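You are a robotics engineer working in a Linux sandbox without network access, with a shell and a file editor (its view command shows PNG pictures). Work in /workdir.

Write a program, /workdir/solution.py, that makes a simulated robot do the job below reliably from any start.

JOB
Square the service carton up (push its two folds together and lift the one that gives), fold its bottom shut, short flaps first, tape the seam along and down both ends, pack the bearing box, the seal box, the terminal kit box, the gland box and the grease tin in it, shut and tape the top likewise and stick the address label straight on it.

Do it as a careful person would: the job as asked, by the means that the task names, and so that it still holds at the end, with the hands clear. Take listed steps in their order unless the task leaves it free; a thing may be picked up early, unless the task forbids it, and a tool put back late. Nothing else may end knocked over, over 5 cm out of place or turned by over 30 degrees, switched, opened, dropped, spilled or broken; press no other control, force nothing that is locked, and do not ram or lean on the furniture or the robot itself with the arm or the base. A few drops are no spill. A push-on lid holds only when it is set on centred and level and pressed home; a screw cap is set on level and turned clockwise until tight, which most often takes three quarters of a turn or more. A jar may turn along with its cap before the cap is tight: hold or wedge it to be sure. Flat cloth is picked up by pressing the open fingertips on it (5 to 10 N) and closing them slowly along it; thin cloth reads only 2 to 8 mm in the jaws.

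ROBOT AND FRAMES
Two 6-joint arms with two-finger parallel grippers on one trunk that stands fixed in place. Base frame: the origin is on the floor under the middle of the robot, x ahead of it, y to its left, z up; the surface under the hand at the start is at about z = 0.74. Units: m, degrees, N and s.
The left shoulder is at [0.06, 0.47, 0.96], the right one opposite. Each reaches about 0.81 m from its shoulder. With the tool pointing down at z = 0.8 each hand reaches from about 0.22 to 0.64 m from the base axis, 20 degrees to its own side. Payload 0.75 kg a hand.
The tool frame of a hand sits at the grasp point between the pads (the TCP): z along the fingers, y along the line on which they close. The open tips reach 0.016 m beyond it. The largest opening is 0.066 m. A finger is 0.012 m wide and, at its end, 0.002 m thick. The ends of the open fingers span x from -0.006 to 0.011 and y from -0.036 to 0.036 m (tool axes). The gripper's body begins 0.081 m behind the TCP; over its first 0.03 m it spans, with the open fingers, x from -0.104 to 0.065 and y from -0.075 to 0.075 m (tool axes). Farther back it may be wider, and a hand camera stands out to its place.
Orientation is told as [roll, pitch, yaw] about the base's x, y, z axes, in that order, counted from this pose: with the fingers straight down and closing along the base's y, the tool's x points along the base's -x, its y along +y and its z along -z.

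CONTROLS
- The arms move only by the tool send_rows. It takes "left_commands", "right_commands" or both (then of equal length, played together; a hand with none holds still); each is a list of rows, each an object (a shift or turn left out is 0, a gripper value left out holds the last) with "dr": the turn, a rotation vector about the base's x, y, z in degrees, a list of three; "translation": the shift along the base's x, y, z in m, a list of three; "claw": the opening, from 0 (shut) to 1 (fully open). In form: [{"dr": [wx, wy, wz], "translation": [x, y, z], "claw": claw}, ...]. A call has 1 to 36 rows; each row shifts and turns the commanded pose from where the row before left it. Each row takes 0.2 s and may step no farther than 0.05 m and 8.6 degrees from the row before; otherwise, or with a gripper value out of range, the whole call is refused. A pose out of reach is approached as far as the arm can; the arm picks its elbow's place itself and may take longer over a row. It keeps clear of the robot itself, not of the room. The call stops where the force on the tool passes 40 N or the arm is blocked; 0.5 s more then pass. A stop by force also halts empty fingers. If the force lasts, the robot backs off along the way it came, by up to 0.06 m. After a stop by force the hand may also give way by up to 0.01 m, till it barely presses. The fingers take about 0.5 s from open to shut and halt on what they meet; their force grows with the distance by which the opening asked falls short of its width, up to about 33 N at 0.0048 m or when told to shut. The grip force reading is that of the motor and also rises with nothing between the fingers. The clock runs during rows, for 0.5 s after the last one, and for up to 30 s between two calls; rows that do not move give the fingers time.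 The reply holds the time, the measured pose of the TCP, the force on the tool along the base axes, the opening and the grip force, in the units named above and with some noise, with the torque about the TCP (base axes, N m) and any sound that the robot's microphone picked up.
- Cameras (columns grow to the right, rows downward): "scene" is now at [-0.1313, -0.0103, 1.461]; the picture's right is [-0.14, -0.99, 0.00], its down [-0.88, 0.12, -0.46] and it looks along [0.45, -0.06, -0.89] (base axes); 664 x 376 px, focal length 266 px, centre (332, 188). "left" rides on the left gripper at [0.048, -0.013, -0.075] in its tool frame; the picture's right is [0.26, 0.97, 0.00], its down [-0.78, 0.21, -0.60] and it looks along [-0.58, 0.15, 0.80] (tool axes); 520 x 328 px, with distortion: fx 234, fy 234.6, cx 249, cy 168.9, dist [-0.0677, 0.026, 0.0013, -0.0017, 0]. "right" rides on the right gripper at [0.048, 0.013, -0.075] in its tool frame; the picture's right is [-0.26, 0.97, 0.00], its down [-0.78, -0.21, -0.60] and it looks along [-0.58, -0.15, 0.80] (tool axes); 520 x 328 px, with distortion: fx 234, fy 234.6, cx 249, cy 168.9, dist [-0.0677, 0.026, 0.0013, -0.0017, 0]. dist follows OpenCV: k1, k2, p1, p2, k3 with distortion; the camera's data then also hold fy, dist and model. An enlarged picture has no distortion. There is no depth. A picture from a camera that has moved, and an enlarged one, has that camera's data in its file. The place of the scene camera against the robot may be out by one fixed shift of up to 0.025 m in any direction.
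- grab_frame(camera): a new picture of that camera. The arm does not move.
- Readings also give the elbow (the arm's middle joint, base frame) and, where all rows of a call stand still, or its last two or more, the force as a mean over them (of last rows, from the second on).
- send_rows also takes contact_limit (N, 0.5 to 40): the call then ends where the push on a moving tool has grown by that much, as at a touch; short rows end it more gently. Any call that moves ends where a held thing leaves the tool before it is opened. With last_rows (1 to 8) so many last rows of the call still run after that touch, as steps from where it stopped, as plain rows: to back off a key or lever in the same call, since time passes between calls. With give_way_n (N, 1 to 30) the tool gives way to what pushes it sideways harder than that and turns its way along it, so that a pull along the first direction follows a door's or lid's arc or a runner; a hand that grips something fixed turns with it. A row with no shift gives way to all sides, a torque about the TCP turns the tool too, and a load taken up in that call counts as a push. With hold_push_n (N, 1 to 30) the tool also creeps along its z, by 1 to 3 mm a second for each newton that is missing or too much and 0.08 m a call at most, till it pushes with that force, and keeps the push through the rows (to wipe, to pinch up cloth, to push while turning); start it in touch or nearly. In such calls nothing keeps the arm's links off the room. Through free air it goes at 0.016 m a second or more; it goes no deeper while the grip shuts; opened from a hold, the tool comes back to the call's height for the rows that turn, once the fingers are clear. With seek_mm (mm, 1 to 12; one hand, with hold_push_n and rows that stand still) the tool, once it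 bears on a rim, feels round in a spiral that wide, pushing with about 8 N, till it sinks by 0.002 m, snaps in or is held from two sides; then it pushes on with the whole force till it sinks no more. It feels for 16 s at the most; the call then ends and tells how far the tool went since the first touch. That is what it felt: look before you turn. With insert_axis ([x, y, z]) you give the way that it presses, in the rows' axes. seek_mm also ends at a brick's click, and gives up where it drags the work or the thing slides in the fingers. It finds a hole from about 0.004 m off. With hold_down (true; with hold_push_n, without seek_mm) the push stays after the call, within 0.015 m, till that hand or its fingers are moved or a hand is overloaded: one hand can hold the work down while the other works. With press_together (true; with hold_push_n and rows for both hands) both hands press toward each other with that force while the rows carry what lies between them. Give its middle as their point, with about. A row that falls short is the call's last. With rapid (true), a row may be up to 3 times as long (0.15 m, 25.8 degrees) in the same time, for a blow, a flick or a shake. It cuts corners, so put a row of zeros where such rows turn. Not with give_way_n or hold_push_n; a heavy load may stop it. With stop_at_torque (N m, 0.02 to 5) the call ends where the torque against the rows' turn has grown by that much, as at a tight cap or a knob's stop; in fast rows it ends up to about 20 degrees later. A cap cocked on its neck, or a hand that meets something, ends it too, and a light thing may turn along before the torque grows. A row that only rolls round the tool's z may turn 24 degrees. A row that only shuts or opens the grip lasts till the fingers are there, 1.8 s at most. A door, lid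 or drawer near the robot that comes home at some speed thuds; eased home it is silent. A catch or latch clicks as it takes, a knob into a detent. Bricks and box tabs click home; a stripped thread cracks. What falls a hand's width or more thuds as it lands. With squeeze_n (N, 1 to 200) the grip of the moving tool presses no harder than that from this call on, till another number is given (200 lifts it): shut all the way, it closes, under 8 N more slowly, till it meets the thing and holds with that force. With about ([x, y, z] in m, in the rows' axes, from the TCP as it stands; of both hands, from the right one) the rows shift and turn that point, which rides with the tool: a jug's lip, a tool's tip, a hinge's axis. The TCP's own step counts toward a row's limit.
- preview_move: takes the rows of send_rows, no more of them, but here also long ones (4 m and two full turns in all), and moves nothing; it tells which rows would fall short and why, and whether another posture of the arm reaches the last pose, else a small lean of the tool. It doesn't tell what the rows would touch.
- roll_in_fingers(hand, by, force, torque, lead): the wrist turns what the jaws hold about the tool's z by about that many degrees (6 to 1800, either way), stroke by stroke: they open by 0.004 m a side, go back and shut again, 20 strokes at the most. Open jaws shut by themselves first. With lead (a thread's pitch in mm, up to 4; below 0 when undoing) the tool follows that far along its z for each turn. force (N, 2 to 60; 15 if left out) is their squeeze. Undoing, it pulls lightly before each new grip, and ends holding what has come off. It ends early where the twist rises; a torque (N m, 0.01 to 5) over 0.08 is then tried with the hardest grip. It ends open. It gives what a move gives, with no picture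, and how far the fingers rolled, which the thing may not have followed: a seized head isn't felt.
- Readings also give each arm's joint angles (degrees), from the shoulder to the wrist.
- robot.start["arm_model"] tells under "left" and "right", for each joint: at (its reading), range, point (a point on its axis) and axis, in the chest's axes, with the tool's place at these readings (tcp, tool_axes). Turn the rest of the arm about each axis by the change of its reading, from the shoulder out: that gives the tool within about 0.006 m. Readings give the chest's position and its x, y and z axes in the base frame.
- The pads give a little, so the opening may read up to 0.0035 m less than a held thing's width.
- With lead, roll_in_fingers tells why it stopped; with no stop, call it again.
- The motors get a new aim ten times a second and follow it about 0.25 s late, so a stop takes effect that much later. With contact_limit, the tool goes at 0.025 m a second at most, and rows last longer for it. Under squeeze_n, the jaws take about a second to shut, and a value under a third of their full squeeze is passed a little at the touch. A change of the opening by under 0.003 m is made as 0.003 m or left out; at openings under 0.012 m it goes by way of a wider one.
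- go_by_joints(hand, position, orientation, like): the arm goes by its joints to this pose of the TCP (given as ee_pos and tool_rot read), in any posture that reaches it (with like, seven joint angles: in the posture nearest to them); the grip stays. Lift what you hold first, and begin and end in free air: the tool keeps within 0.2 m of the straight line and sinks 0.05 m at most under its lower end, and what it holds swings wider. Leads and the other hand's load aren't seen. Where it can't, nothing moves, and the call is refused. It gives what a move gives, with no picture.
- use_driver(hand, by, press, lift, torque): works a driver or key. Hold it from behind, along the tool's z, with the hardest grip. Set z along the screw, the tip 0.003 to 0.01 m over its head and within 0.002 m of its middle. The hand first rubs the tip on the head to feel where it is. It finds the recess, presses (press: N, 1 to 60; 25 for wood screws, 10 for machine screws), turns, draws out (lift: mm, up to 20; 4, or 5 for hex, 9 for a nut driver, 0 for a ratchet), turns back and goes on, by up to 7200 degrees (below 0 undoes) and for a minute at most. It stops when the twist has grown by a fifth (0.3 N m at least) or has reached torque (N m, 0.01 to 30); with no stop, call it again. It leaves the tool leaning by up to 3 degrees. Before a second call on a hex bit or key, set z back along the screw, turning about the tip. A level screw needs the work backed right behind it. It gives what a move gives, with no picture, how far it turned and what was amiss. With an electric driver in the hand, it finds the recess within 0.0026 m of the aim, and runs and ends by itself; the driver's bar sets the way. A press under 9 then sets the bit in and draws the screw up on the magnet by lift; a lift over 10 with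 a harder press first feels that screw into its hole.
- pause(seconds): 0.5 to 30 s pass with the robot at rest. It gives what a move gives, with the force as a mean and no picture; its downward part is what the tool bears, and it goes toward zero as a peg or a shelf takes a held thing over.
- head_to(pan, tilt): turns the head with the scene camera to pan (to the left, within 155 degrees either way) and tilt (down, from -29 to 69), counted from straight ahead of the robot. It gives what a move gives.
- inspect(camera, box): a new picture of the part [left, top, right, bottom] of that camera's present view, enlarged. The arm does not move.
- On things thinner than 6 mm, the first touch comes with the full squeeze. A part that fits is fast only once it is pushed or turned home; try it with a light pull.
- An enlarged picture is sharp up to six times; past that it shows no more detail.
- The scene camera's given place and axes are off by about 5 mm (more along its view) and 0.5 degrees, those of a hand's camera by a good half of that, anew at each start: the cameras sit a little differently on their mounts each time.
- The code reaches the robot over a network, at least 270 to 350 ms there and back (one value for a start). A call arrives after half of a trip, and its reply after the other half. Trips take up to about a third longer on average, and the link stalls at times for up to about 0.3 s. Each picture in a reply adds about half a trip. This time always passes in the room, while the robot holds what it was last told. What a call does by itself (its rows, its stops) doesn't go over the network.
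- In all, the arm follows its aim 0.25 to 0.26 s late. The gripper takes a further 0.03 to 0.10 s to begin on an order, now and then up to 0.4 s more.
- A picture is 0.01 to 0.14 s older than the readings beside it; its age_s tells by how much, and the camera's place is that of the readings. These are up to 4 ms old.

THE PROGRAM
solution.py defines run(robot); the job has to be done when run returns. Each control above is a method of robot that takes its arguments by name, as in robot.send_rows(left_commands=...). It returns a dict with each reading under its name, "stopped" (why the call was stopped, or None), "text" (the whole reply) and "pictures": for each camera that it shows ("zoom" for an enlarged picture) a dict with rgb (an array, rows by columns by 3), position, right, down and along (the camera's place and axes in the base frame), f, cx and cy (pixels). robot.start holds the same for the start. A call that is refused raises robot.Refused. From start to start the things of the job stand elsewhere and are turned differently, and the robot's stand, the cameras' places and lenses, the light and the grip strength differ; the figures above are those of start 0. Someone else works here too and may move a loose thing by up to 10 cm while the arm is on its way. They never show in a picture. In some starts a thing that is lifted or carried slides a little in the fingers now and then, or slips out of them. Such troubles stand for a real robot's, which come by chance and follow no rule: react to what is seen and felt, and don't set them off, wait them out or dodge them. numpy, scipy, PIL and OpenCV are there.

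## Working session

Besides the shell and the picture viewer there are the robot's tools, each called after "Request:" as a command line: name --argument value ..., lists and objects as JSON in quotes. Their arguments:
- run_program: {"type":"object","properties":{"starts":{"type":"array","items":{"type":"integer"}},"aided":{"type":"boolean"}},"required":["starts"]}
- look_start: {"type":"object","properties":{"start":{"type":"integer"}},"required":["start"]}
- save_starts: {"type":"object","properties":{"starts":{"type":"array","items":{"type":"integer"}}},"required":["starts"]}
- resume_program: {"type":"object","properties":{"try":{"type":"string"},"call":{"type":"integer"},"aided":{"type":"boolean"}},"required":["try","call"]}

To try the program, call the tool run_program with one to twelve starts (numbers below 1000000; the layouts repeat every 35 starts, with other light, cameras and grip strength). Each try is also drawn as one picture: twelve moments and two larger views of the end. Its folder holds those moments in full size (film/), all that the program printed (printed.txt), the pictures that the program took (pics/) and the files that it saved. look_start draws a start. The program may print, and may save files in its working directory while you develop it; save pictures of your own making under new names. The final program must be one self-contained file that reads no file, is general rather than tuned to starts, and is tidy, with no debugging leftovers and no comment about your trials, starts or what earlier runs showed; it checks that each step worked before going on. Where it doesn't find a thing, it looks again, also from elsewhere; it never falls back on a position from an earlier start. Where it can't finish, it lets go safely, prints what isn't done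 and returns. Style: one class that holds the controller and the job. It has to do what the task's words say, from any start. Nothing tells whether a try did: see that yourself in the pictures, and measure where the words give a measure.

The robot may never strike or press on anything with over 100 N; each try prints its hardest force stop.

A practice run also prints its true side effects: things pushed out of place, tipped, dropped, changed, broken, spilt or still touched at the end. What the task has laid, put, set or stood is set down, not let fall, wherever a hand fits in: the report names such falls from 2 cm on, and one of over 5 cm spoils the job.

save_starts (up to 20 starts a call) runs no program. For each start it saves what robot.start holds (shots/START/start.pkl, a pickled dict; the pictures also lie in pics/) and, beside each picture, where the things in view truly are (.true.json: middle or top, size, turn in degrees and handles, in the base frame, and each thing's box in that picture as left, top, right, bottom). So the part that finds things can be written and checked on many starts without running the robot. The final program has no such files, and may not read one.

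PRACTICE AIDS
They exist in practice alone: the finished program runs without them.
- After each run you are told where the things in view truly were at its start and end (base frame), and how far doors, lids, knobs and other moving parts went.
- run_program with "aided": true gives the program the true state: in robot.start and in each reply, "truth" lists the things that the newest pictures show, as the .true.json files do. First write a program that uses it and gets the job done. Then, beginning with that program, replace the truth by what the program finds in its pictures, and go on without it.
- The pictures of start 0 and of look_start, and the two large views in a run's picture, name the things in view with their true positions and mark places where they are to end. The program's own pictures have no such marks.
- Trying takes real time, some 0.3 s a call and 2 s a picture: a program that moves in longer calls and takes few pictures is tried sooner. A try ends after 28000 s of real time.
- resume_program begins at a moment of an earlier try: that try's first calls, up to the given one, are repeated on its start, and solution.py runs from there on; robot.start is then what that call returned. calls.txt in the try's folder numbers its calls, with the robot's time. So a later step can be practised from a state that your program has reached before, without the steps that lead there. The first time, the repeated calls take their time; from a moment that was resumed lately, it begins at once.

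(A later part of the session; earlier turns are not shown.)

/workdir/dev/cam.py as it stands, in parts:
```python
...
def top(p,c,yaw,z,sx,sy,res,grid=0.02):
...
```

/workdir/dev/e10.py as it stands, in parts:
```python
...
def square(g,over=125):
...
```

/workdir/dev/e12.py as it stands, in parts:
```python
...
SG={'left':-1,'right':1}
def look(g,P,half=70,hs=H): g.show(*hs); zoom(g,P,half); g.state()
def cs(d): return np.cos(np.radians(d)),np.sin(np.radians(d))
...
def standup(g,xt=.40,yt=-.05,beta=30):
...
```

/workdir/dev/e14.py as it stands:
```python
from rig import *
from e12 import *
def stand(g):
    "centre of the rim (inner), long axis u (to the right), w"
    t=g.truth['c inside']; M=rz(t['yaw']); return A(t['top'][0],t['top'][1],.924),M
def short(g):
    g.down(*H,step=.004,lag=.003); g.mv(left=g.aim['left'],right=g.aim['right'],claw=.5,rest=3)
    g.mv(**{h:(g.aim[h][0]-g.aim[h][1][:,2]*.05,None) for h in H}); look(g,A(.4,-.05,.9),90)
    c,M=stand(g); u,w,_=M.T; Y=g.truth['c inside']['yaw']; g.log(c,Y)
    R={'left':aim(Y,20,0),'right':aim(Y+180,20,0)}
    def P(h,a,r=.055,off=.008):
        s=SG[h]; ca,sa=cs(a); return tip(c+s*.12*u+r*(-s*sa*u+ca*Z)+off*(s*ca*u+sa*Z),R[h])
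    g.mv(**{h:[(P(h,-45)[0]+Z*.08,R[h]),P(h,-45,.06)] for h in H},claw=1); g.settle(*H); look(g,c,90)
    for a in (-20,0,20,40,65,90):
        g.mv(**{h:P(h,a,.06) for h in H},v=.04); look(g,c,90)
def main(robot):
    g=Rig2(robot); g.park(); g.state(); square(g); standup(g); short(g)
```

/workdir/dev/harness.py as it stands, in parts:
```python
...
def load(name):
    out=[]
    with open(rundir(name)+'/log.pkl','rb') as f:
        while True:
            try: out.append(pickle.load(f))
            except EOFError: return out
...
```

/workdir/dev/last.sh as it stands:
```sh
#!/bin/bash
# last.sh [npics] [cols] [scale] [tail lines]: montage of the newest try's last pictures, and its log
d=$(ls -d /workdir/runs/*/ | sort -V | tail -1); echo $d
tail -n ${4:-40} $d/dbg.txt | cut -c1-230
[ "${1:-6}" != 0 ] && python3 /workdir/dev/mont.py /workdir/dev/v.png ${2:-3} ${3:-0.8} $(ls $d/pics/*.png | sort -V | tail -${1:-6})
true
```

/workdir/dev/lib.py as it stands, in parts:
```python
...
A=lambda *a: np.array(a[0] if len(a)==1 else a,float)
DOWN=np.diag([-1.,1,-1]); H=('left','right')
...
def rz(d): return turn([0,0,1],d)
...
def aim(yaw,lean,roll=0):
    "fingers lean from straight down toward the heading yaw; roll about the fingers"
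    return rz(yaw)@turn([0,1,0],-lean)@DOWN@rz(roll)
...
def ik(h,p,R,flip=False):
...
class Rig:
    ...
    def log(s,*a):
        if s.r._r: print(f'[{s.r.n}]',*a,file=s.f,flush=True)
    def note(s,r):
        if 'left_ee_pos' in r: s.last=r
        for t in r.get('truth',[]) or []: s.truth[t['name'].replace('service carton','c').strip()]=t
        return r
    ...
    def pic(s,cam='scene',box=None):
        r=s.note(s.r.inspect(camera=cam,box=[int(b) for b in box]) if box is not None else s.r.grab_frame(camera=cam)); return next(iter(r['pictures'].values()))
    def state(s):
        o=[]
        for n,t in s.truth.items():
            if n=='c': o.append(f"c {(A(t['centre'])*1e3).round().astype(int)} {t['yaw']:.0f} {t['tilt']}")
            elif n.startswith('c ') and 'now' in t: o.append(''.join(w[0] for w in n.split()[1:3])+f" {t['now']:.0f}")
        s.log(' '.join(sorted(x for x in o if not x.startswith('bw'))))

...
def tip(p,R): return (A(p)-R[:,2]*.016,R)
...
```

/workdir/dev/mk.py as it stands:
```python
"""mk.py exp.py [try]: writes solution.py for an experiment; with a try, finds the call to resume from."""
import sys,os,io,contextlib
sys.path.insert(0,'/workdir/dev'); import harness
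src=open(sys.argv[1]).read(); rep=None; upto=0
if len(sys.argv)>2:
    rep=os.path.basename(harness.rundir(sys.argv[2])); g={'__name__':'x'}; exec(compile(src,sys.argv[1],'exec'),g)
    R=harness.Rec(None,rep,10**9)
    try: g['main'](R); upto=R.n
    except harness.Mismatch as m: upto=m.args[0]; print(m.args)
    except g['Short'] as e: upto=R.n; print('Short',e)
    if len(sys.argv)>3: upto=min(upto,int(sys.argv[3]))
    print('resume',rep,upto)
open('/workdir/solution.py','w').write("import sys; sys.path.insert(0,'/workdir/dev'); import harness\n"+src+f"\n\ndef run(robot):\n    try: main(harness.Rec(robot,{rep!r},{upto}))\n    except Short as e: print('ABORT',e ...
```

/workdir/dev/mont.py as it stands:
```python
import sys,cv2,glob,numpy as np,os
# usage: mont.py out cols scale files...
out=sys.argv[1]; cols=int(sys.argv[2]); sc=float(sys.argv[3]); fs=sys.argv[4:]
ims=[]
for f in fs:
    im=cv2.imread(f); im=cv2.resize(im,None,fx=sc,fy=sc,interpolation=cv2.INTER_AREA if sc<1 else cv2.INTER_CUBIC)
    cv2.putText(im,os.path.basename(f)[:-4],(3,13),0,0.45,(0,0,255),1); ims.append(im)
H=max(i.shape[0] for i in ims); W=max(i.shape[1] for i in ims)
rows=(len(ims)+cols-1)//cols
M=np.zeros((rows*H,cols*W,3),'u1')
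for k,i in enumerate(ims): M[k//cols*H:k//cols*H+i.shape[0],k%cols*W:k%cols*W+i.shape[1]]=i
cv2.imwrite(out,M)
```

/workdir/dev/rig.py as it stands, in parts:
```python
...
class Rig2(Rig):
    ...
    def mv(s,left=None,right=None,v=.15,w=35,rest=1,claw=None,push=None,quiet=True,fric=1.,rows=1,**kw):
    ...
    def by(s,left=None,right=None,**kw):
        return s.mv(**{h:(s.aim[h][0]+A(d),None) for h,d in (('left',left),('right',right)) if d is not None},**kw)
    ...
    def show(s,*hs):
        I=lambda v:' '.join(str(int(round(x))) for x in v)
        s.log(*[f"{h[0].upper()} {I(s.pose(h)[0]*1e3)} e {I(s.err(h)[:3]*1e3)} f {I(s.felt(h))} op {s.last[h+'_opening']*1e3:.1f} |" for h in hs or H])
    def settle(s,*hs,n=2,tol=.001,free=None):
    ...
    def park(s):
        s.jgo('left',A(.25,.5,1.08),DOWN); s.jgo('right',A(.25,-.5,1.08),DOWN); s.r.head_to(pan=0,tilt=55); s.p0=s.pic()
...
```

View /workdir/start0/pics/000_scene.png

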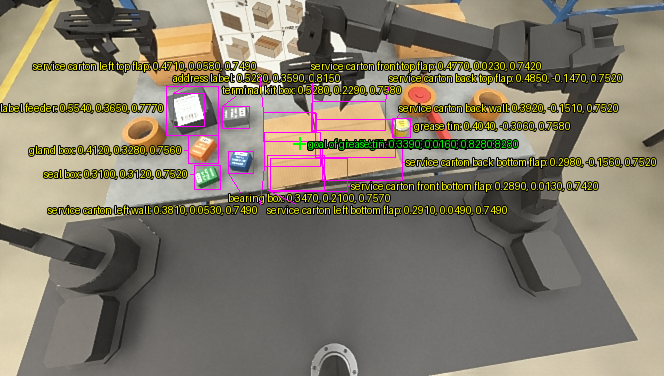

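```bash
cd /workdir; dev/last.sh 6 3 0.8 24; ls runs/040_start21 runs/040_start21/film; cat runs/040_start21/printed.txt | head -30; python3 - <<'E'
import sys; sys.path.insert(0,'dev'); import harness, json
L=harness.load('040')
r=L[-1][2]
for t in r['truth']: print(json.dumps(t))
E
```

```text
/workdir/runs/040_start21/
[70] bb -1 bt 0 c [327 -44 871] -88 47 fb 0 ft 0 lb -11 lt 0 lw 89 rb -9 rt -0 rw 89
[71] L 440 102 1009 e -7 -6 1 f 0 3 1 op 2.6 | R 442 -204 1012 e -5 5 5 f 0 -2 -1 op 2.6 |
[72] bb -1 bt 0 c [301 -41 908] -90 93 fb 0 ft 0 lb -35 lt 0 lw 90 rb -23 rt -0 rw 90
[73] L 447 109 985 e -1 0 0 f 0 0 0 op 2.4 | R 445 -202 994 e -3 7 9 f -1 -3 -5 op 2.6 |
[74] bb -1 bt 0 c [308 -37 884] -91 91 fb 0 ft 0 lb -34 lt 0 lw 91 rb -29 rt -0 rw 91
[75] touch left [0.4489 0.1106 0.9846] [1.4 2.  4.3] 0
[75] touch right [ 0.4452 -0.2027  0.9928] [-2.3  5.9 12.5] 0
[78] L 473 135 1024 e 2 5 1 f 0 -2 -2 op 33.4 | R 473 -235 1033 e 2 -4 2 f -1 1 -1 op 33.4 |
[79] bb -1 bt 0 c [316 -44 876] -89 90 fb 0 ft 0 lb -16 lt 0 lw 86 rb -13 rt -0 rw 86
[79] [ 0.403 -0.043  0.924] -89.0
[82] L 401 132 975 e 1 2 -1 f -1 0 0 op 65.9 | R 408 -215 976 e 1 1 0 f -1 -1 0 op 65.9 |
[83] bb -1 bt 0 c [316 -44 876] -89 90 fb 0 ft 0 lb -16 lt 0 lw 86 rb -13 rt -0 rw 86
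[84] L 401 113 991 e 1 2 -2 f 0 0 1 op 65.9 | R 407 -198 992 e 1 -2 -1 f -1 0 1 op 65.9 |
[85] bb -1 bt 0 c [317 -43 876] -89 90 fb 0 ft 0 lb -16 lt 0 lw 86 rb -10 rt -0 rw 86
[86] L 403 94 996 e 2 3 -3 f 0 -1 1 op 65.9 | R 408 -180 998 e 3 -4 -2 f -1 1 1 op 65.9 |
[87] bb -1 bt 0 c [318 -40 876] -88 90 fb 0 ft 0 lb -6 lt 0 lw 88 rb -4 rt -0 rw 88
[88] L 406 76 997 e 5 6 -1 f -1 -2 0 op 65.9 | R 411 -162 997 e 6 -6 -2 f -1 2 1 op 65.9 |
[89] bb -1 bt 0 c [320 -39 876] -88 90 fb 0 ft 0 lb 9 lt 0 lw 88 rb 11 rt -0 rw 88
[90] L 411 62 991 e 10 12 1 f -1 -4 -1 op 65.9 | R 414 -147 989 e 9 -11 -1 f -2 4 0 op 65.9 |
[91] bb -1 bt 0 c [320 -38 876] -88 90 fb 0 ft 0 lb 23 lt 0 lw 87 rb 27 rt -0 rw 87
[92] L 411 39 974 e 10 7 3 f -1 -3 -2 op 65.9 | R 413 -126 972 e 9 -9 1 f -2 3 -1 op 65.8 |
[93] bb -1 bt 0 c [319 -35 876] -89 90 fb -1 ft 0 lb 52 lt 0 lw 87 rb 56 rt -0 rw 87
[94] L 412 30 956 e 11 7 9 f -1 -3 -4 op 65.9 | R 414 -117 957 e 10 -8 10 f 0 5 -6 op 65.9 |
[95] bb -4 bt 0 c [320 -35 876] -89 90 fb -3 ft 0 lb 73 lt 0 lw 87 rb 76 rt -0 rw 87
runs/040_start21:
calls.txt
dbg.txt
film
film.png
log.pkl
pics
printed.txt
solution.py

runs/040_start21/film:
00_119s.png
01_119s.png
02_127s.png
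03_127s.png
04_134s.png
05_134s.png
06_142s.png
07_142s.png
08_150s.png
09_150s.png
10_150s.png
11_150s.png
{"name": "service carton", "centre": [0.32, -0.035, 0.876], "size": [0.24, 0.101, 0.004], "yaw": -89.0, "tilt": 90, "foot_top_z": [0.826, 0.927]}
{"name": "bearing box", "centre": [0.415, 0.231, 0.757], "size": [0.052, 0.052, 0.034], "yaw": -72.0, "tilt": 0, "foot_top_z": [0.74, 0.774]}
{"name": "service carton inside", "top": [0.407, -0.034, 0.921], "size": [0.228, 0.158], "yaw": -89.0}
{"name": "seal box", "centre": [0.474, 0.336, 0.752], "size": [0.045, 0.06, 0.024], "yaw": 170.0, "tilt": 0, "foot_top_z": [0.74, 0.764]}
{"name": "terminal kit box", "centre": [0.316, 0.41, 0.758], "size": [0.05, 0.078, 0.036], "yaw": 76.0, "tilt": 0, "foot_top_z": [0.74, 0.776]}
{"name": "gland box", "centre": [0.322, 0.207, 0.756], "size": [0.048, 0.07, 0.032], "yaw": 63.0, "tilt": 0, "foot_top_z": [0.74, 0.772]}
{"name": "grease tin", "centre": [0.32, -0.32, 0.758], "size": [0.051, 0.051, 0.037], "yaw": -90.0, "tilt": 0, "foot_top_z": [0.74, 0.777]}
{"name": "address label", "centre": [0.59, 0.28, 0.815], "size": [0.076, 0.114, 0.0], "yaw": -90.0, "tilt": 0, "foot_top_z": [0.814, 0.816]}
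{"name": "service carton right bottom flap", "centre": [0.41, -0.118, 0.934], "handles": [[0.384, -0.083, 0.942]], "moves": "turns", "axis": [-1.0, 0.04, 0.0], "pivot": [0.408, -0.16, 0.923], "now": 76.1, "shut_open": [90.0, 0.0]}
{"name": "service carton left bottom flap", "centre": [0.404, 0.043, 0.936], "handles": [[0.43, 0.008, 0.946]], "moves": "turns", "axis": [1.0, -0.04, 0.0], "pivot": [0.406, 0.084, 0.923], "now": 72.6, "shut_open": [90.0, 0.0]}
{"name": "service carton right wall", "centre": [0.409, -0.16, 0.876], "moves": "turns", "axis": [0.0, 0.0, 1.0], "pivot": [0.324, -0.155, 0.876], "now": 86.9, "shut_open": [90.0, 0.0]}
{"name": "service carton left wall", "centre": [0.406, 0.084, 0.876], "moves": "turns", "axis": [0.0, 0.0, 1.0], "pivot": [0.49, 0.079, 0.876], "now": 86.9, "shut_open": [90.0, 0.0]}
{"name": "service carton back bottom flap", "centre": [0.497, -0.041, 0.97], "handles": [[0.499, -0.08, 1.005]], "moves": "turns", "axis": [0.01, -1.0, 0.0], "pivot": [0.494, -0.041, 0.927], "now": -3.8, "shut_open": [90.0, 0.0]}
{"name": "service carton front bottom flap", "centre": [0.318, -0.035, 0.97], "handles": [[0.316, 0.004, 1.005]], "moves": "turns", "axis": [-0.01, 1.0, 0.0], "pivot": [0.32, -0.035, 0.927], "now": -2.6, "shut_open": [90.0, 0.0]}
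{"name": "service carton back wall", "centre": [0.494, -0.041, 0.876], "moves": "turns", "axis": [0.0, 0.0, 1.0], "pivot": [0.493, -0.161, 0.876], "now": 93.0, "shut_open": [90.0, 0.0]}
{"name": "service carton right top flap", "centre": [0.408, -0.16, 0.786], "handles": [[0.408, -0.16, 0.752]], "moves": "turns", "axis": [1.0, -0.04, 0.0], "pivot": [0.408, -0.16, 0.83], "now": -0.0, "shut_open": [90.0, 0.0]}
```

View /workdir/dev/v.png

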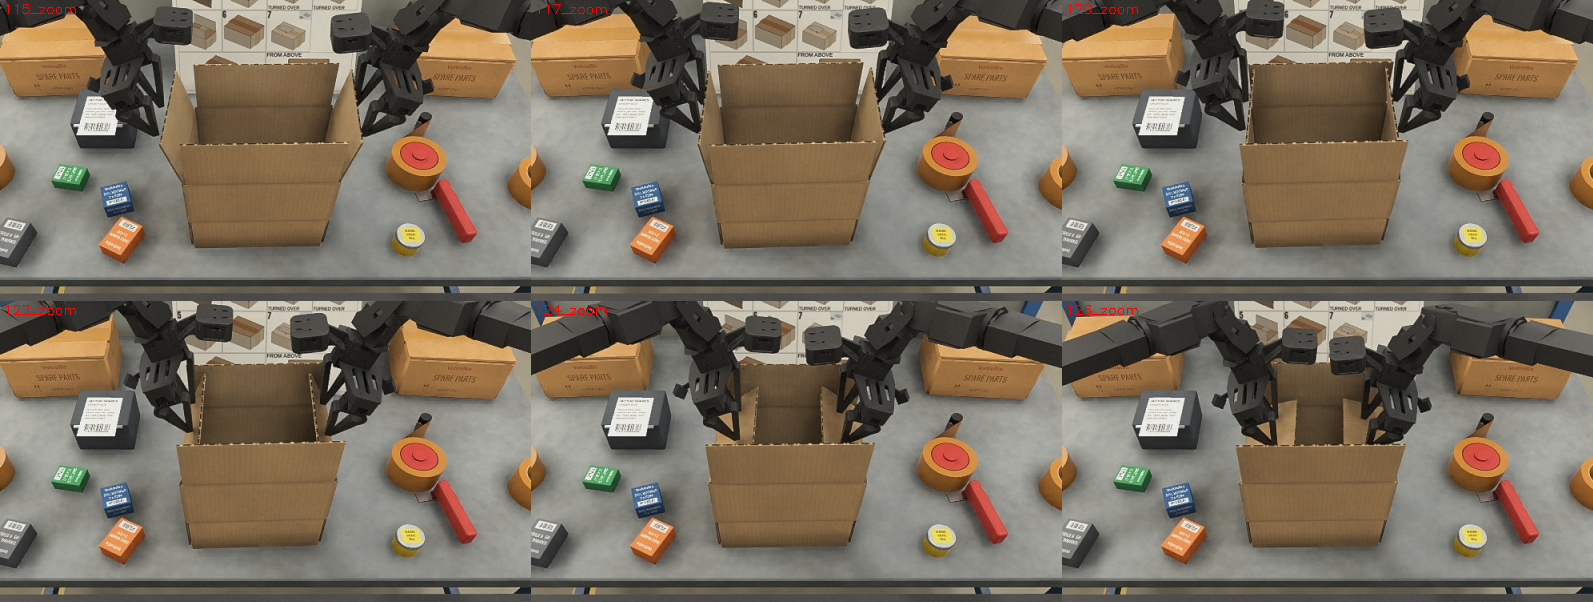

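```bash
cd /workdir; cat > dev/e15.py <<'E'
from rig import *
from e12 import *
from e14 import stand, short
def more(g):
    c,M=stand(g); u,w,_=M.T; Y=g.truth['c inside']['yaw']; g.log(c,Y)
    def P(h,a,r=.055,off=.006,lean=20):
        s=SG[h]; ca,sa=cs(a); return tip(c+s*.12*u+r*(-s*sa*u+ca*Z)+off*(s*ca*u+sa*Z),aim(Y+90+90*s,lean,0))
    def F(h,a,f): s=SG[h]; ca,sa=cs(a); return -f*(s*ca*u+sa*Z)
    for a,f in ((90,4),(105,4),(120,4),(135,4),(145,4)):
        g.mv(**{h:P(h,a,.055,lean=20) for h in H},push={h:F(h,a,f) for h in H},v=.04,rows=3); look(g,c,90)
    g.mv(**{h:[P(h,a,.055) for a in (120,90,70,50,30)] for h in H},push={h:Z*0 for h in H},v=.08); look(g,c,90)
    g.by(left=Z*.05-u*.04,right=Z*.05+u*.04); look(g,c,90)
    g.note(g.r.pause(seconds=5)); look(g,c,90)
def main(robot):
    g=Rig2(robot); g.park(); g.state(); square(g); standup(g); short(g); more(g)
E
python3 dev/mk.py dev/e15.py 040
```

```text
(95, 'end of log')
resume 040_start21 95
```

Request:
resume_program --try "040_start21" --call 95 --aided true

```text
start 21: the program ran to its end; ended at 175 s after 16 calls; force stops 0; side effects: none; picture: runs/041_start21/film.png
truly, at the start (base frame, m): service carton middle [0.44, 0.035, 0.742], turned -90.0 degrees; bearing box middle [0.418, 0.226, 0.757], turned -71.0 degrees; service carton inside top [0.395, 0.035, 0.828], turned -90.0 degrees; seal box middle [0.474, 0.336, 0.752], turned 170.0 degrees; terminal kit box middle [0.316, 0.41, 0.758], turned 76.0 degrees; gland box middle [0.322, 0.205, 0.756], turned 61.0 degrees; grease tin middle [0.32, -0.32, 0.758], turned -90.0 degrees; address label middle [0.59, 0.28, 0.815], turned -90.0 degrees; service carton front bottom flap middle [0.346, 0.035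, 0.742], turned to 0.0 degrees (shut 90.0, open 0.0); service carton left bottom flap middle [0.35, 0.07, 0.749], turned to 0.0 degrees (shut 90.0, open 0.0); service carton back bottom flap middle [0.346, -0.135, 0.752], turned to 0.0 degrees (shut 90.0, open 0.0); service carton left wall middle [0.44, 0.07, 0.749], turned to 2.0 degrees (shut 90.0, open 0.0); service carton back wall middle [0.44, -0.135, 0.752], turned to 178.0 degrees (shut 90.0, open 0.0); label feeder middle [0.616, 0.28, 0.777], turned -90.0 degrees; service carton left top flap middle [0.53, 0.07, 0.749], turned to 0.0 degrees (shut 90.0, open 0.0); service carton front top flap middle [0.534, 0.035, 0.742], turned to 0.0 degrees (shut 90.0, open 0.0)
truly, at the end (base frame, m): service carton middle [0.32, -0.034, 0.876], turned -89.0 degrees; bearing box middle [0.415, 0.231, 0.757], turned -72.0 degrees; service carton inside top [0.406, -0.033, 0.921], turned -89.0 degrees; seal box middle [0.474, 0.336, 0.752], turned 170.0 degrees; terminal kit box middle [0.316, 0.41, 0.758], turned 76.0 degrees; gland box middle [0.322, 0.207, 0.756], turned 63.0 degrees; grease tin middle [0.32, -0.32, 0.758], turned -90.0 degrees; address label middle [0.59, 0.28, 0.815], turned -90.0 degrees; service carton right bottom flap middle [0.408, -0.11, 0.926], turned to 86.5 degrees (shut 90.0, open 0.0); service carton left bottom flap middle [0.405, 0.047, 0.926], turned to 86.5 degrees (shut 90.0, open 0.0); service carton right wall middle [0.409, -0.153, 0.876], turned to 90.6 degrees (shut 90.0, open 0.0); service carton left wall middle [0.404, 0.09, 0.876], turned to 90.6 degrees (shut 90.0, open 0.0); service carton front bottom flap middle [0.319, -0.035, 0.97], turned to -1.4 degrees (shut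 90.0, open 0.0); service carton back bottom flap middle [0.494, -0.028, 0.97], turned to -1.5 degrees (shut 90.0, open 0.0); service carton back wall middle [0.493, -0.028, 0.876], turned to 89.4 degrees (shut 90.0, open 0.0); service carton right top flap middle [0.409, -0.153, 0.787], turned to -0.0 degrees (shut 90.0, open 0.0)
truly, parts that move: service carton front bottom flap turns from 90 (shut) to 0 (open) degrees: 0 at the start, -2.6 to 0.1 on the way, -1.4 at the end; service carton left bottom flap turns from 90 (shut) to 0 (open) degrees: 0 at the start, -15.9 to 149.5 on the way, 86.5 at the end; service carton back bottom flap turns from 90 (shut) to 0 (open) degrees: 0 at the start, -3.8 to 0 on the way, -1.5 at the end; service carton left wall turns from 90 (shut) to 0 (open) degrees: 2 at the start, 2 to 90.6 on the way, 90.6 at the end; service carton back wall turns from 90 (shut) to 0 (open) degrees: 178 at the start, 89.4 to 178 on the way, 89.4 at the end; service carton left top flap turns from 90 (shut) to 0 (open) degrees: 0 at the start, 0 to 0 on the way, 0 at the end; service carton front top flap turns from 90 (shut) to 0 (open) degrees: 0 at the start, 0 to 0 on the way, 0 at the end; service carton right bottom flap turns from 90 (shut) to 0 (open) degrees: -13.3 at the start, -13.3 to 149 on the way, 86.5 at the end
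```

```bash
cd /workdir; dev/last.sh 8 4 0.7 18
```

```text
/workdir/runs/041_start21/
[95] bb -4 bt 0 c [320 -35 876] -89 90 fb -3 ft 0 lb 73 lt 0 lw 87 rb 76 rt -0 rw 87
[95] [ 0.407 -0.034  0.924] -89.0
[96] L 406 38 945 e 0 1 0 f -1 1 -4 op 65.9 | R 410 -109 940 e 2 -4 -5 f -1 1 -2 op 65.9 |
[97] bb -2 bt 0 c [315 -30 876] -88 90 fb -1 ft 0 lb 87 lt 0 lw 88 rb 98 rt -0 rw 88
[98] L 406 39 928 e 0 2 -3 f 1 0 -3 op 65.9 | R 411 -109 926 e 2 -4 -5 f -1 0 -2 op 65.9 |
[99] bb -2 bt 0 c [315 -30 876] -88 90 fb -1 ft 0 lb 111 lt 0 lw 88 rb 116 rt -0 rw 88
[100] L 403 43 912 e -3 2 -5 f 1 1 -2 op 65.9 | R 407 -109 912 e -2 0 -5 f 0 -3 -1 op 65.9 |
[101] bb -2 bt 0 c [316 -30 876] -88 90 fb -1 ft 0 lb 130 lt 0 lw 88 rb 130 rt -0 rw 88
[102] L 403 51 900 e -2 3 -5 f 1 1 -2 op 65.9 | R 408 -118 898 e -1 -2 -6 f 0 -2 0 op 65.9 |
[103] bb -2 bt 0 c [316 -30 876] -88 90 fb -1 ft 0 lb 146 lt 0 lw 88 rb 147 rt -0 rw 88
[104] L 403 54 897 e -2 -1 0 f 2 2 -3 op 65.9 | R 408 -122 896 e -1 1 -1 f 0 -4 -2 op 65.9 |
[105] bb -2 bt 0 c [317 -34 876] -88 90 fb -1 ft 0 lb 150 lt 0 lw 90 rb 149 rt -0 rw 90
[106] L 407 71 989 e 1 2 -1 f 1 -2 0 op 65.9 | R 410 -137 990 e 1 0 0 f 1 1 -1 op 65.9 |
[107] bb -2 bt 0 c [320 -34 876] -89 90 fb -1 ft 0 lb 86 lt 0 lw 91 rb 86 rt -0 rw 91
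[108] L 407 111 1040 e 3 2 1 f 1 -2 -1 op 65.9 | R 409 -176 1038 e -1 1 -1 f -1 -1 1 op 65.9 |
[109] bb -2 bt 0 c [320 -34 876] -89 90 fb -1 ft 0 lb 86 lt 0 lw 91 rb 86 rt -0 rw 91
[110] L 407 111 1043 e 3 2 3 f 1 -3 -2 op 65.9 | R 409 -176 1041 e 0 1 1 f 0 -1 0 op 65.9 |
[111] bb -2 bt 0 c [320 -34 876] -89 90 fb -1 ft 0 lb 86 lt 0 lw 91 rb 86 rt -0 rw 91
```

View /workdir/dev/v.png

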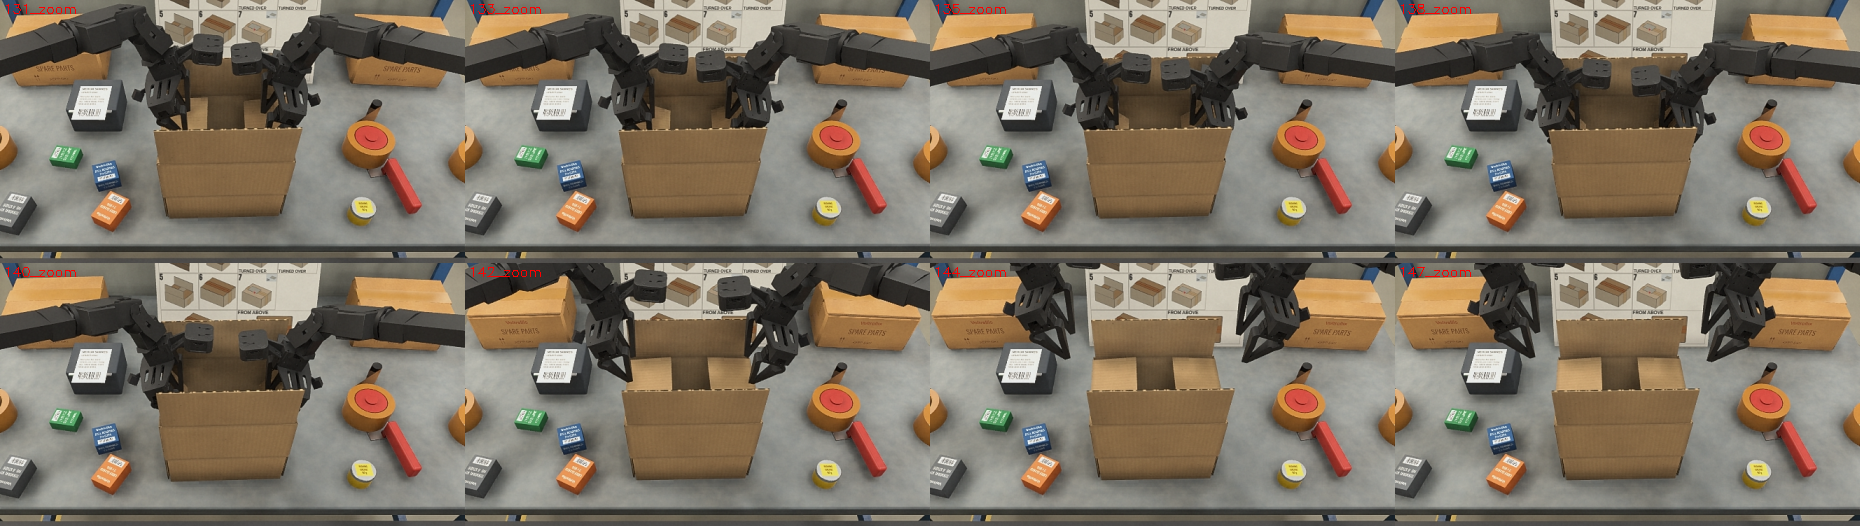

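```bash
cd /workdir
cat > dev/e16.py <<'E'
from rig import *
from e12 import *
from e14 import stand, short
from e15 import more
def yaw(g,T=A(.40,-.06,.924)):
    c,M=stand(g); Y=g.truth['c inside']['yaw']
    def P(f,up=0):
        y=Y*(1-f); return tip(c+(T-c)*f+rz(y)@A(0,-.087,.089-.03+up),aim(y+180,15,0)@rz(0)) if 0 else tip(c+(T-c)*f+rz(y)@A(0,-.087,.089-.03+up),aim(y,0,0))
    for f in (0,.5,1): g.log(ik('right',*P(f)))
    g.mv(left=(A(.3,.3,1.1),DOWN),right=(g.aim['right'][0]+Z*.04,None))
    g.mv(right=[(A(.32,-.15,1.06),aim(0,0,0)),P(0,.05)],claw=.7); g.settle('right'); g.mv(right=P(0),v=.06); g.settle('right'); g.mv(right=P(0),claw=0,rest=4); look(g,c,90)
    g.mv(right=P(0,.005))
    for f in (.33,.67,1): g.mv(right=[P(f-.22,.005),P(f-.11,.005),P(f,.005)],w=25); look(g,c,90)
    g.mv(right=P(1,0)); g.mv(right=P(1),claw=.6,rest=3); g.mv(right=P(1,.05)); look(g,c,90)
def long(g):
    c,M=stand(g); u,w,_=M.T; Y=g.truth['c inside']['yaw']; g.log(c,Y); c=c+Z*.003
    def P(h,a,r=.06,off=.005,lean=45):
        s=-SG[h]; ca,sa=cs(a); return tip(c+s*.087*w+r*(-s*sa*w+ca*Z)+off*(s*ca*w+sa*Z),aim(Y-90*s,lean,0))
    def F(h,a,f): s=-SG[h]; ca,sa=cs(a); return -f*(s*ca*w+sa*Z)
    g.mv(**{h:[(P(h,-35)[0]+Z*.06-w*SG[h]*.03,P(h,0)[1]),P(h,-25)] for h in H},claw=1); g.settle(*H); look(g,c,90)
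    for a,f in ((0,0),(20,2),(45,4),(70,5),(88,6),(92,9)):
        g.mv(**{h:P(h,a) for h in H},push={h:F(h,a,f) for h in H},v=.04,rows=3); look(g,c,90)
    g.mv(**{h:[P(h,a) for a in (70,50,30,10)] for h in H},push={h:Z*0 for h in H},v=.08); look(g,c,90)
def main(robot):
    g=Rig2(robot); g.park(); g.state(); square(g); standup(g); short(g); more(g); yaw(g); long(g)
E
python3 - <<'E'
import sys; sys.path.insert(0,'dev')
from rig import *
for y in (-90,-45,0):
  for r in (0,180):
    print(y,r,ik('right',*tip(A(.40,-.05,.983)+rz(y)@A(0,-.087,0),aim(y,0,r))))
E
python3 dev/mk.py dev/e16.py 041
```

```text
-90 0 [ 58.936   27.1574  62.9841   0.      89.8585 148.936 ]
-90 180 [ 58.936   27.1574  62.9841   0.      89.8585 -31.064 ]
-45 0 [52.1586 19.1259 75.6508 -0.     85.2233 97.1586]
-45 180 [ 52.1586  19.1259  75.6508   0.      85.2233 -82.8414]
0 0 [44.4041 23.8372 68.333   0.     87.8297 44.4041]
0 180 [  44.4041   23.8372   68.333     0.       87.8297 -135.5959]
(111, 'end of log')
resume 041_start21 111
```

Request:
resume_program --try "041_start21" --call 111 --aided true

```text
start 21: the program ran to its end; ended at 237 s after 37 calls; force stops 0; side effects: none; picture: runs/042_start21/film.png
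truly, at the start (base frame, m): service carton middle [0.44, 0.035, 0.742], turned -90.0 degrees; bearing box middle [0.418, 0.226, 0.757], turned -71.0 degrees; service carton inside top [0.395, 0.035, 0.828], turned -90.0 degrees; seal box middle [0.474, 0.336, 0.752], turned 170.0 degrees; terminal kit box middle [0.316, 0.41, 0.758], turned 76.0 degrees; gland box middle [0.322, 0.205, 0.756], turned 61.0 degrees; grease tin middle [0.32, -0.32, 0.758], turned -90.0 degrees; address label middle [0.59, 0.28, 0.815], turned -90.0 degrees; service carton front bottom flap middle [0.346, 0.035, 0.742], turned to 0.0 degrees (shut 90.0, open 0.0); service carton left bottom flap middle [0.35, 0.07, 0.749], turned to 0.0 degrees (shut 90.0, open 0.0); service carton back bottom flap middle [0.346, -0.135, 0.752], turned to 0.0 degrees (shut 90.0, open 0.0); service carton left wall middle [0.44, 0.07, 0.749], turned to 2.0 degrees (shut 90.0, open 0.0); service carton back wall middle [0.44, -0.135, 0.752], turned to 178.0 degrees (shut 90.0, open 0.0); label feeder middle [0.616, 0.28, 0.777], turned -90.0 degrees; service carton left top flap middle [0.53, 0.07, 0.749], turned to 0.0 degrees (shut 90.0, open 0.0); service carton front top flap middle [0.534, 0.035, 0.742], turned to 0.0 degrees (shut 90.0, open 0.0)
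truly, at the end (base frame, m): service carton middle [0.407, -0.076, 0.876], turned 1.0 degrees; bearing box middle [0.415, 0.231, 0.757], turned -72.0 degrees; service carton inside top [0.405, 0.011, 0.921], turned 1.0 degrees; seal box middle [0.474, 0.336, 0.752], turned 170.0 degrees; terminal kit box middle [0.316, 0.41, 0.758], turned 76.0 degrees; gland box middle [0.322, 0.207, 0.756], turned 63.0 degrees; grease tin middle [0.32, -0.32, 0.758], turned -90.0 degrees; address label middle [0.59, 0.28, 0.815], turned -90.0 degrees; service carton back bottom flap middle [0.41, 0.066, 0.956], turned to 47.8 degrees (shut 90.0, open 0.0); service carton front bottom flap middle [0.407, -0.072, 0.97], turned to 4.8 degrees (shut 90.0, open 0.0); service carton right bottom flap middle [0.487, 0.014, 0.924], turned to 88.8 degrees (shut 90.0, open 0.0); service carton left bottom flap middle [0.33, 0.008, 0.925], turned to 87.7 degrees (shut 90.0, open 0.0); service carton back wall middle [0.409, 0.098, 0.876], turned to 92.3 degrees (shut 90.0, open 0.0); service carton right wall middle [0.53, 0.014, 0.876], turned to 87.7 degrees (shut 90.0, open 0.0); service carton left wall middle [0.286, 0.008, 0.876], turned to 87.7 degrees (shut 90.0, open 0.0); service carton front top flap middle [0.407, -0.077, 0.783], turned to -0.9 degrees (shut 90.0, open 0.0)
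truly, parts that move: service carton front bottom flap turns from 90 (shut) to 0 (open) degrees: 0 at the start, -2.6 to 17 on the way, 4.8 at the end; service carton left bottom flap turns from 90 (shut) to 0 (open) degrees: 0 at the start, 0 to 149.5 on the way, 87.7 at the end; service carton back bottom flap turns from 90 (shut) to 0 (open) degrees: 0 at the start, -3.8 to 90.5 on the way, 47.8 at the end; service carton left wall turns from 90 (shut) to 0 (open) degrees: 2 at the start, 2 to 90.6 on the way, 87.7 at the end; service carton back wall turns from 90 (shut) to 0 (open) degrees: 178 at the start, 89.4 to 178 on the way, 92.3 at the end; service carton left top flap turns from 90 (shut) to 0 (open) degrees: 0 at the start, 0 to 0 on the way, 0 at the end; service carton front top flap turns from 90 (shut) to 0 (open) degrees: 0 at the start, -1.8 to 2.2 on the way, -0.9 at the end; service carton right bottom flap turns from 90 (shut) to 0 (open) degrees: 76.1 at the start, 76.1 to 149 on the way, 88.8 at the end
```

```bash
cd /workdir; dev/last.sh 12 4 0.7 30
```

```text
/workdir/runs/042_start21/
[111] [ 59.2569  31.2666  56.1518   0.      92.5816 148.2569]
[111] [52.0367 20.0666 74.2158  0.     85.7176 96.5367]
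[111] [43.5312 22.3094 70.7417 -0.     86.9489 43.5312]
[118] L 300 303 1099 e -1 3 -1 f 1 -2 1 op 65.9 | R 318 -35 999 e -1 0 0 f 0 0 0 op 2.4 |
[119] bb -2 bt 0 c [319 -34 877] -89 90 fb -2 ft 1 lb 86 lt 0 lw 88 rb 86 rt -0 rw 88
[121] L 299 303 1099 e -1 3 -1 f 1 -2 1 op 65.9 | R 329 -87 1004 e 0 -1 0 f 0 1 0 op 2.4 |
[122] bb -2 bt 0 c [333 -89 881] -60 91 fb -2 ft 1 lb 86 lt 0 lw 88 rb 86 rt -0 rw 88
[123] L 299 303 1100 e -1 3 -1 f 1 -2 1 op 65.9 | R 358 -127 1004 e -1 0 0 f 1 1 0 op 2.2 |
[124] bb -2 bt 0 c [ 365 -128  881] -30 90 fb -0 ft 1 lb 86 lt 0 lw 88 rb 86 rt -0 rw 88
[125] L 299 303 1100 e -1 3 0 f 1 -2 1 op 65.9 | R 398 -149 1004 e -2 -2 0 f 1 1 0 op 2.2 |
[126] bb -2 bt 0 c [ 406 -149  882] -1 91 fb 0 ft 1 lb 86 lt 0 lw 88 rb 86 rt -0 rw 88
[129] L 299 304 1100 e -1 4 0 f 1 -2 1 op 65.9 | R 400 -149 1052 e 0 -2 3 f 1 1 -2 op 39.4 |
[130] bb -1 bt 0 c [ 410 -147  876] 0 90 fb 1 ft 1 lb 86 lt 0 lw 88 rb 86 rt -0 rw 88
[130] [ 0.41  -0.061  0.924] 0.0
[133] L 412 67 989 e 2 0 -1 f -1 1 1 op 65.9 | R 410 -187 989 e -1 2 -1 f -2 -2 1 op 65.9 |
[134] bb -1 bt 0 c [ 410 -147  876] 0 90 fb 1 ft 1 lb 86 lt 0 lw 88 rb 86 rt -0 rw 88
[135] L 409 42 995 e -1 0 -3 f 0 1 1 op 65.9 | R 409 -163 998 e -1 1 0 f 0 -1 1 op 65.9 |
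[136] bb -1 bt 0 c [ 410 -147  876] 0 90 fb 1 ft 1 lb 86 lt 0 lw 88 rb 86 rt -0 rw 88
[137] L 419 28 995 e 9 7 -2 f -1 -5 0 op 65.9 | R 416 -152 994 e 6 -8 -2 f -1 6 -1 op 65.9 |
[138] bb 10 bt 0 c [ 409 -144  876] -1 90 fb 10 ft 1 lb 86 lt 0 lw 88 rb 86 rt -0 rw 88
[139] L 424 11 976 e 15 13 -8 f -2 -7 -1 op 65.9 | R 422 -136 979 e 12 -15 -5 f -2 8 -2 op 65.9 |
[140] bb 45 bt 0 c [ 409 -129  876] -3 90 fb 17 ft -1 lb 86 lt 0 lw 89 rb 88 rt -0 rw 89
[141] L 402 -22 953 e -8 -4 -10 f 0 2 -1 op 65.9 | R 405 -102 953 e -5 3 -11 f -1 -2 1 op 65.9 |
[142] bb 69 bt 0 c [402 -86 876] 0 90 fb 5 ft -2 lb 88 lt 0 lw 88 rb 89 rt -0 rw 88
[143] L 402 -26 934 e -7 -3 -12 f 1 2 -2 op 65.6 | R 407 -102 932 e -3 -2 -13 f 0 0 0 op 65.9 |
[144] bb 82 bt 0 c [402 -85 876] 0 90 fb 5 ft -2 lb 90 lt 0 lw 88 rb 92 rt -0 rw 88
[145] L 402 -24 921 e -8 -1 -20 f 0 3 -1 op 65.9 | R 404 -104 922 e -6 -4 -20 f 0 -1 -1 op 65.9 |
[146] bb 90 bt 0 c [402 -82 876] 0 90 fb 5 ft -2 lb 99 lt 0 lw 88 rb 100 rt -0 rw 88
[147] L 410 32 996 e 0 0 -2 f 0 0 0 op 65.9 | R 411 -153 996 e 1 1 -2 f 0 -1 1 op 65.9 |
[148] bb 48 bt 0 c [407 -76 876] 1 90 fb 5 ft -1 lb 88 lt 0 lw 88 rb 89 rt -0 rw 88
```

View /workdir/dev/v.png

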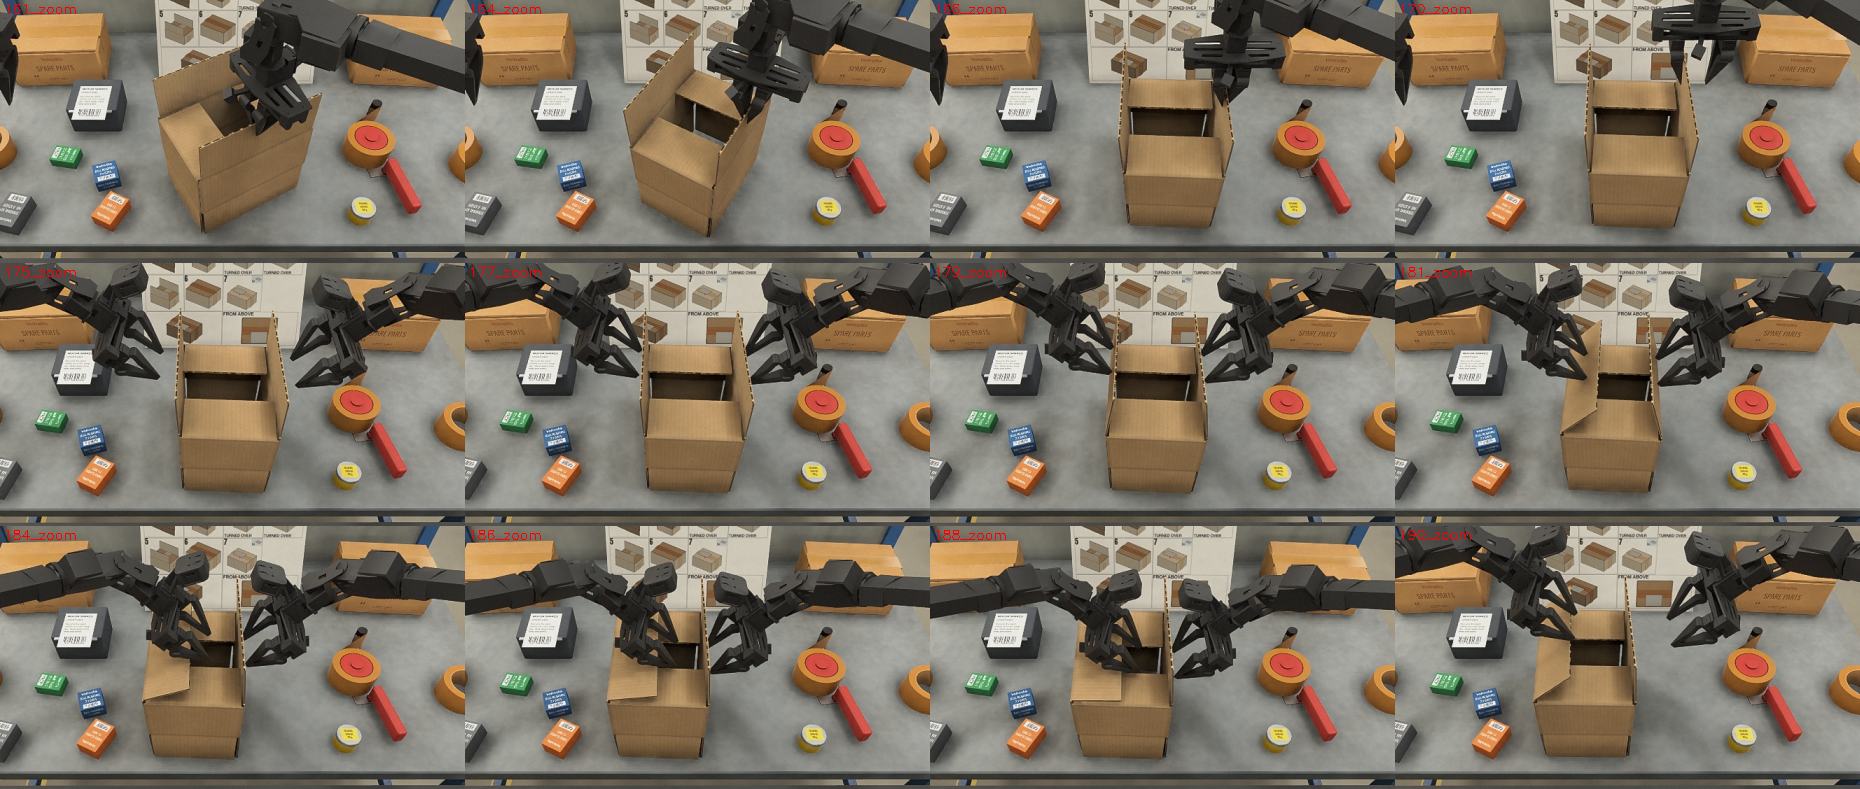

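```bash
cd /workdir
cat > dev/e17.py <<'E'
from rig import *
from e12 import *
from e14 import stand, short
from e15 import more
def again(g):
    c,M=stand(g); u,w,_=M.T; Y=g.truth['c inside']['yaw']; g.log(c,Y)
    def P(h,a,r=.055,off=.006,lean=20):
        s=SG[h]; ca,sa=cs(a); return tip(c+s*.12*u+r*(-s*sa*u+ca*Z)+off*(s*ca*u+sa*Z),aim(Y+90+90*s,lean,0))
    def F(h,a,f): s=SG[h]; ca,sa=cs(a); return -f*(s*ca*u+sa*Z)
    def st(): g.show(); g.pic(); g.log([g.truth[f'c {n} bottom flap']['now'] for n in H],g.truth['c']['centre'],g.truth['c left wall']['now'])
    for f,t in ((4,10),(10,1),(18,1)):
        g.mv(**{h:[P(h,a) for a in (60,90,115,130,145)] for h in H},push={h:F(h,140,4) for h in H},v=.08)
        g.mv(push={h:F(h,145,f) for h in H},rows=4); g.note(g.r.pause(seconds=t)); st()
        g.mv(push={h:F(h,145,2) for h in H},rows=3)
        g.mv(**{h:[P(h,a,.055) for a in (120,90,70,50)] for h in H},push={h:Z*0 for h in H},v=.08); st()
def main(robot):
    g=Rig2(robot); g.park(); g.state(); square(g); standup(g); short(g); more(g); again(g)
E
python3 dev/mk.py dev/e17.py 041
```

```text
(111, 'end of log')
resume 041_start21 111
```

Request:
resume_program --try "041_start21" --call 111 --aided true

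```text
start 21: the program ran to its end; ended at 221 s after 21 calls; force stops 0; side effects: none; picture: runs/043_start21/film.png
truly, at the start (base frame, m): service carton middle [0.44, 0.035, 0.742], turned -90.0 degrees; bearing box middle [0.418, 0.226, 0.757], turned -71.0 degrees; service carton inside top [0.395, 0.035, 0.828], turned -90.0 degrees; seal box middle [0.474, 0.336, 0.752], turned 170.0 degrees; terminal kit box middle [0.316, 0.41, 0.758], turned 76.0 degrees; gland box middle [0.322, 0.205, 0.756], turned 61.0 degrees; grease tin middle [0.32, -0.32, 0.758], turned -90.0 degrees; address label middle [0.59, 0.28, 0.815], turned -90.0 degrees; service carton front bottom flap middle [0.346, 0.035, 0.742], turned to 0.0 degrees (shut 90.0, open 0.0); service carton left bottom flap middle [0.35, 0.07, 0.749], turned to 0.0 degrees (shut 90.0, open 0.0); service carton back bottom flap middle [0.346, -0.135, 0.752], turned to 0.0 degrees (shut 90.0, open 0.0); service carton left wall middle [0.44, 0.07, 0.749], turned to 2.0 degrees (shut 90.0, open 0.0); service carton back wall middle [0.44, -0.135, 0.752], turned to 178.0 degrees (shut 90.0, open 0.0); label feeder middle [0.616, 0.28, 0.777], turned -90.0 degrees; service carton left top flap middle [0.53, 0.07, 0.749], turned to 0.0 degrees (shut 90.0, open 0.0); service carton front top flap middle [0.534, 0.035, 0.742], turned to 0.0 degrees (shut 90.0, open 0.0)
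truly, at the end (base frame, m): service carton middle [0.318, -0.032, 0.876], turned -88.0 degrees; bearing box middle [0.415, 0.231, 0.757], turned -72.0 degrees; service carton inside top [0.405, -0.028, 0.921], turned -88.0 degrees; seal box middle [0.474, 0.336, 0.752], turned 170.0 degrees; terminal kit box middle [0.316, 0.41, 0.758], turned 76.0 degrees; gland box middle [0.322, 0.207, 0.756], turned 63.0 degrees; grease tin middle [0.32, -0.32, 0.758], turned -90.0 degrees; address label middle [0.59, 0.28, 0.815], turned -90.0 degrees; service carton right bottom flap middle [0.408, -0.107, 0.921], turned to 92.5 degrees (shut 90.0, open 0.0); service carton left bottom flap middle [0.402, 0.05, 0.922], turned to 91.4 degrees (shut 90.0, open 0.0); service carton right wall middle [0.41, -0.15, 0.876], turned to 90.0 degrees (shut 90.0, open 0.0); service carton left wall middle [0.4, 0.094, 0.876], turned to 90.0 degrees (shut 90.0, open 0.0); service carton back bottom flap middle [0.493, -0.024, 0.97], turned to -1.4 degrees (shut 90.0, open 0.0); service carton front bottom flap middle [0.317, -0.032, 0.97], turned to -1.3 degrees (shut 90.0, open 0.0); service carton back wall middle [0.492, -0.024, 0.876], turned to 90.0 degrees (shut 90.0, open 0.0); service carton right top flap middle [0.41, -0.15, 0.787], turned to -0.0 degrees (shut 90.0, open 0.0)
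truly, parts that move: service carton front bottom flap turns from 90 (shut) to 0 (open) degrees: 0 at the start, -1.4 to 0 on the way, -1.3 at the end; service carton left bottom flap turns from 90 (shut) to 0 (open) degrees: 0 at the start, 0 to 149.9 on the way, 91.4 at the end; service carton back bottom flap turns from 90 (shut) to 0 (open) degrees: 0 at the start, -1.5 to 0 on the way, -1.4 at the end; service carton left wall turns from 90 (shut) to 0 (open) degrees: 2 at the start, 2 to 90.6 on the way, 90 at the end; service carton back wall turns from 90 (shut) to 0 (open) degrees: 178 at the start, 89.4 to 178 on the way, 90 at the end; service carton left top flap turns from 90 (shut) to 0 (open) degrees: 0 at the start, 0 to 0 on the way, 0 at the end; service carton front top flap turns from 90 (shut) to 0 (open) degrees: 0 at the start, 0 to 0 on the way, 0 at the end; service carton right bottom flap turns from 90 (shut) to 0 (open) degrees: 86.5 at the start, 86.5 to 151.6 on the way, 92.5 at the end
```

```bash
cd /workdir; dev/last.sh 0 4 0.7 13
```

```text
/workdir/runs/043_start21/
[111] [ 0.406 -0.033  0.924] -89.0
[114] L 401 56 898 e -3 0 0 f 1 2 -3 op 65.9 | R 407 -122 898 e 0 0 0 f 1 -2 -3 op 65.9 |
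[115] [149.5, 150.4] [0.319, -0.033, 0.876] 90.3
[117] L 404 57 977 e 0 3 -2 f -1 0 1 op 65.9 | R 408 -122 977 e 1 -2 -2 f 0 1 1 op 65.9 |
[118] [91.0, 91.8] [0.319, -0.033, 0.876] 90.4
[121] L 400 57 898 e -5 1 0 f 2 7 -7 op 65.9 | R 406 -122 898 e -2 0 0 f 1 -7 -6 op 65.9 |
[122] [149.6, 151.0] [0.317, -0.033, 0.876] 90.2
[124] L 405 54 975 e 1 0 -4 f -1 1 2 op 65.9 | R 408 -122 975 e 1 -2 -4 f -1 0 2 op 65.9 |
[125] [91.1, 92.2] [0.318, -0.033, 0.876] 90.3
[128] L 399 57 896 e -5 1 -1 f 2 13 -11 op 65.9 | R 403 -122 898 e -4 -1 0 f 4 -12 -12 op 65.9 |
[129] [149.9, 151.6] [0.315, -0.032, 0.876] 90.0
[131] L 405 56 977 e 0 2 -2 f 0 0 1 op 65.9 | R 408 -120 979 e 1 0 0 f -1 -1 1 op 65.9 |
[132] [91.4, 92.5] [0.318, -0.032, 0.876] 90.0
```

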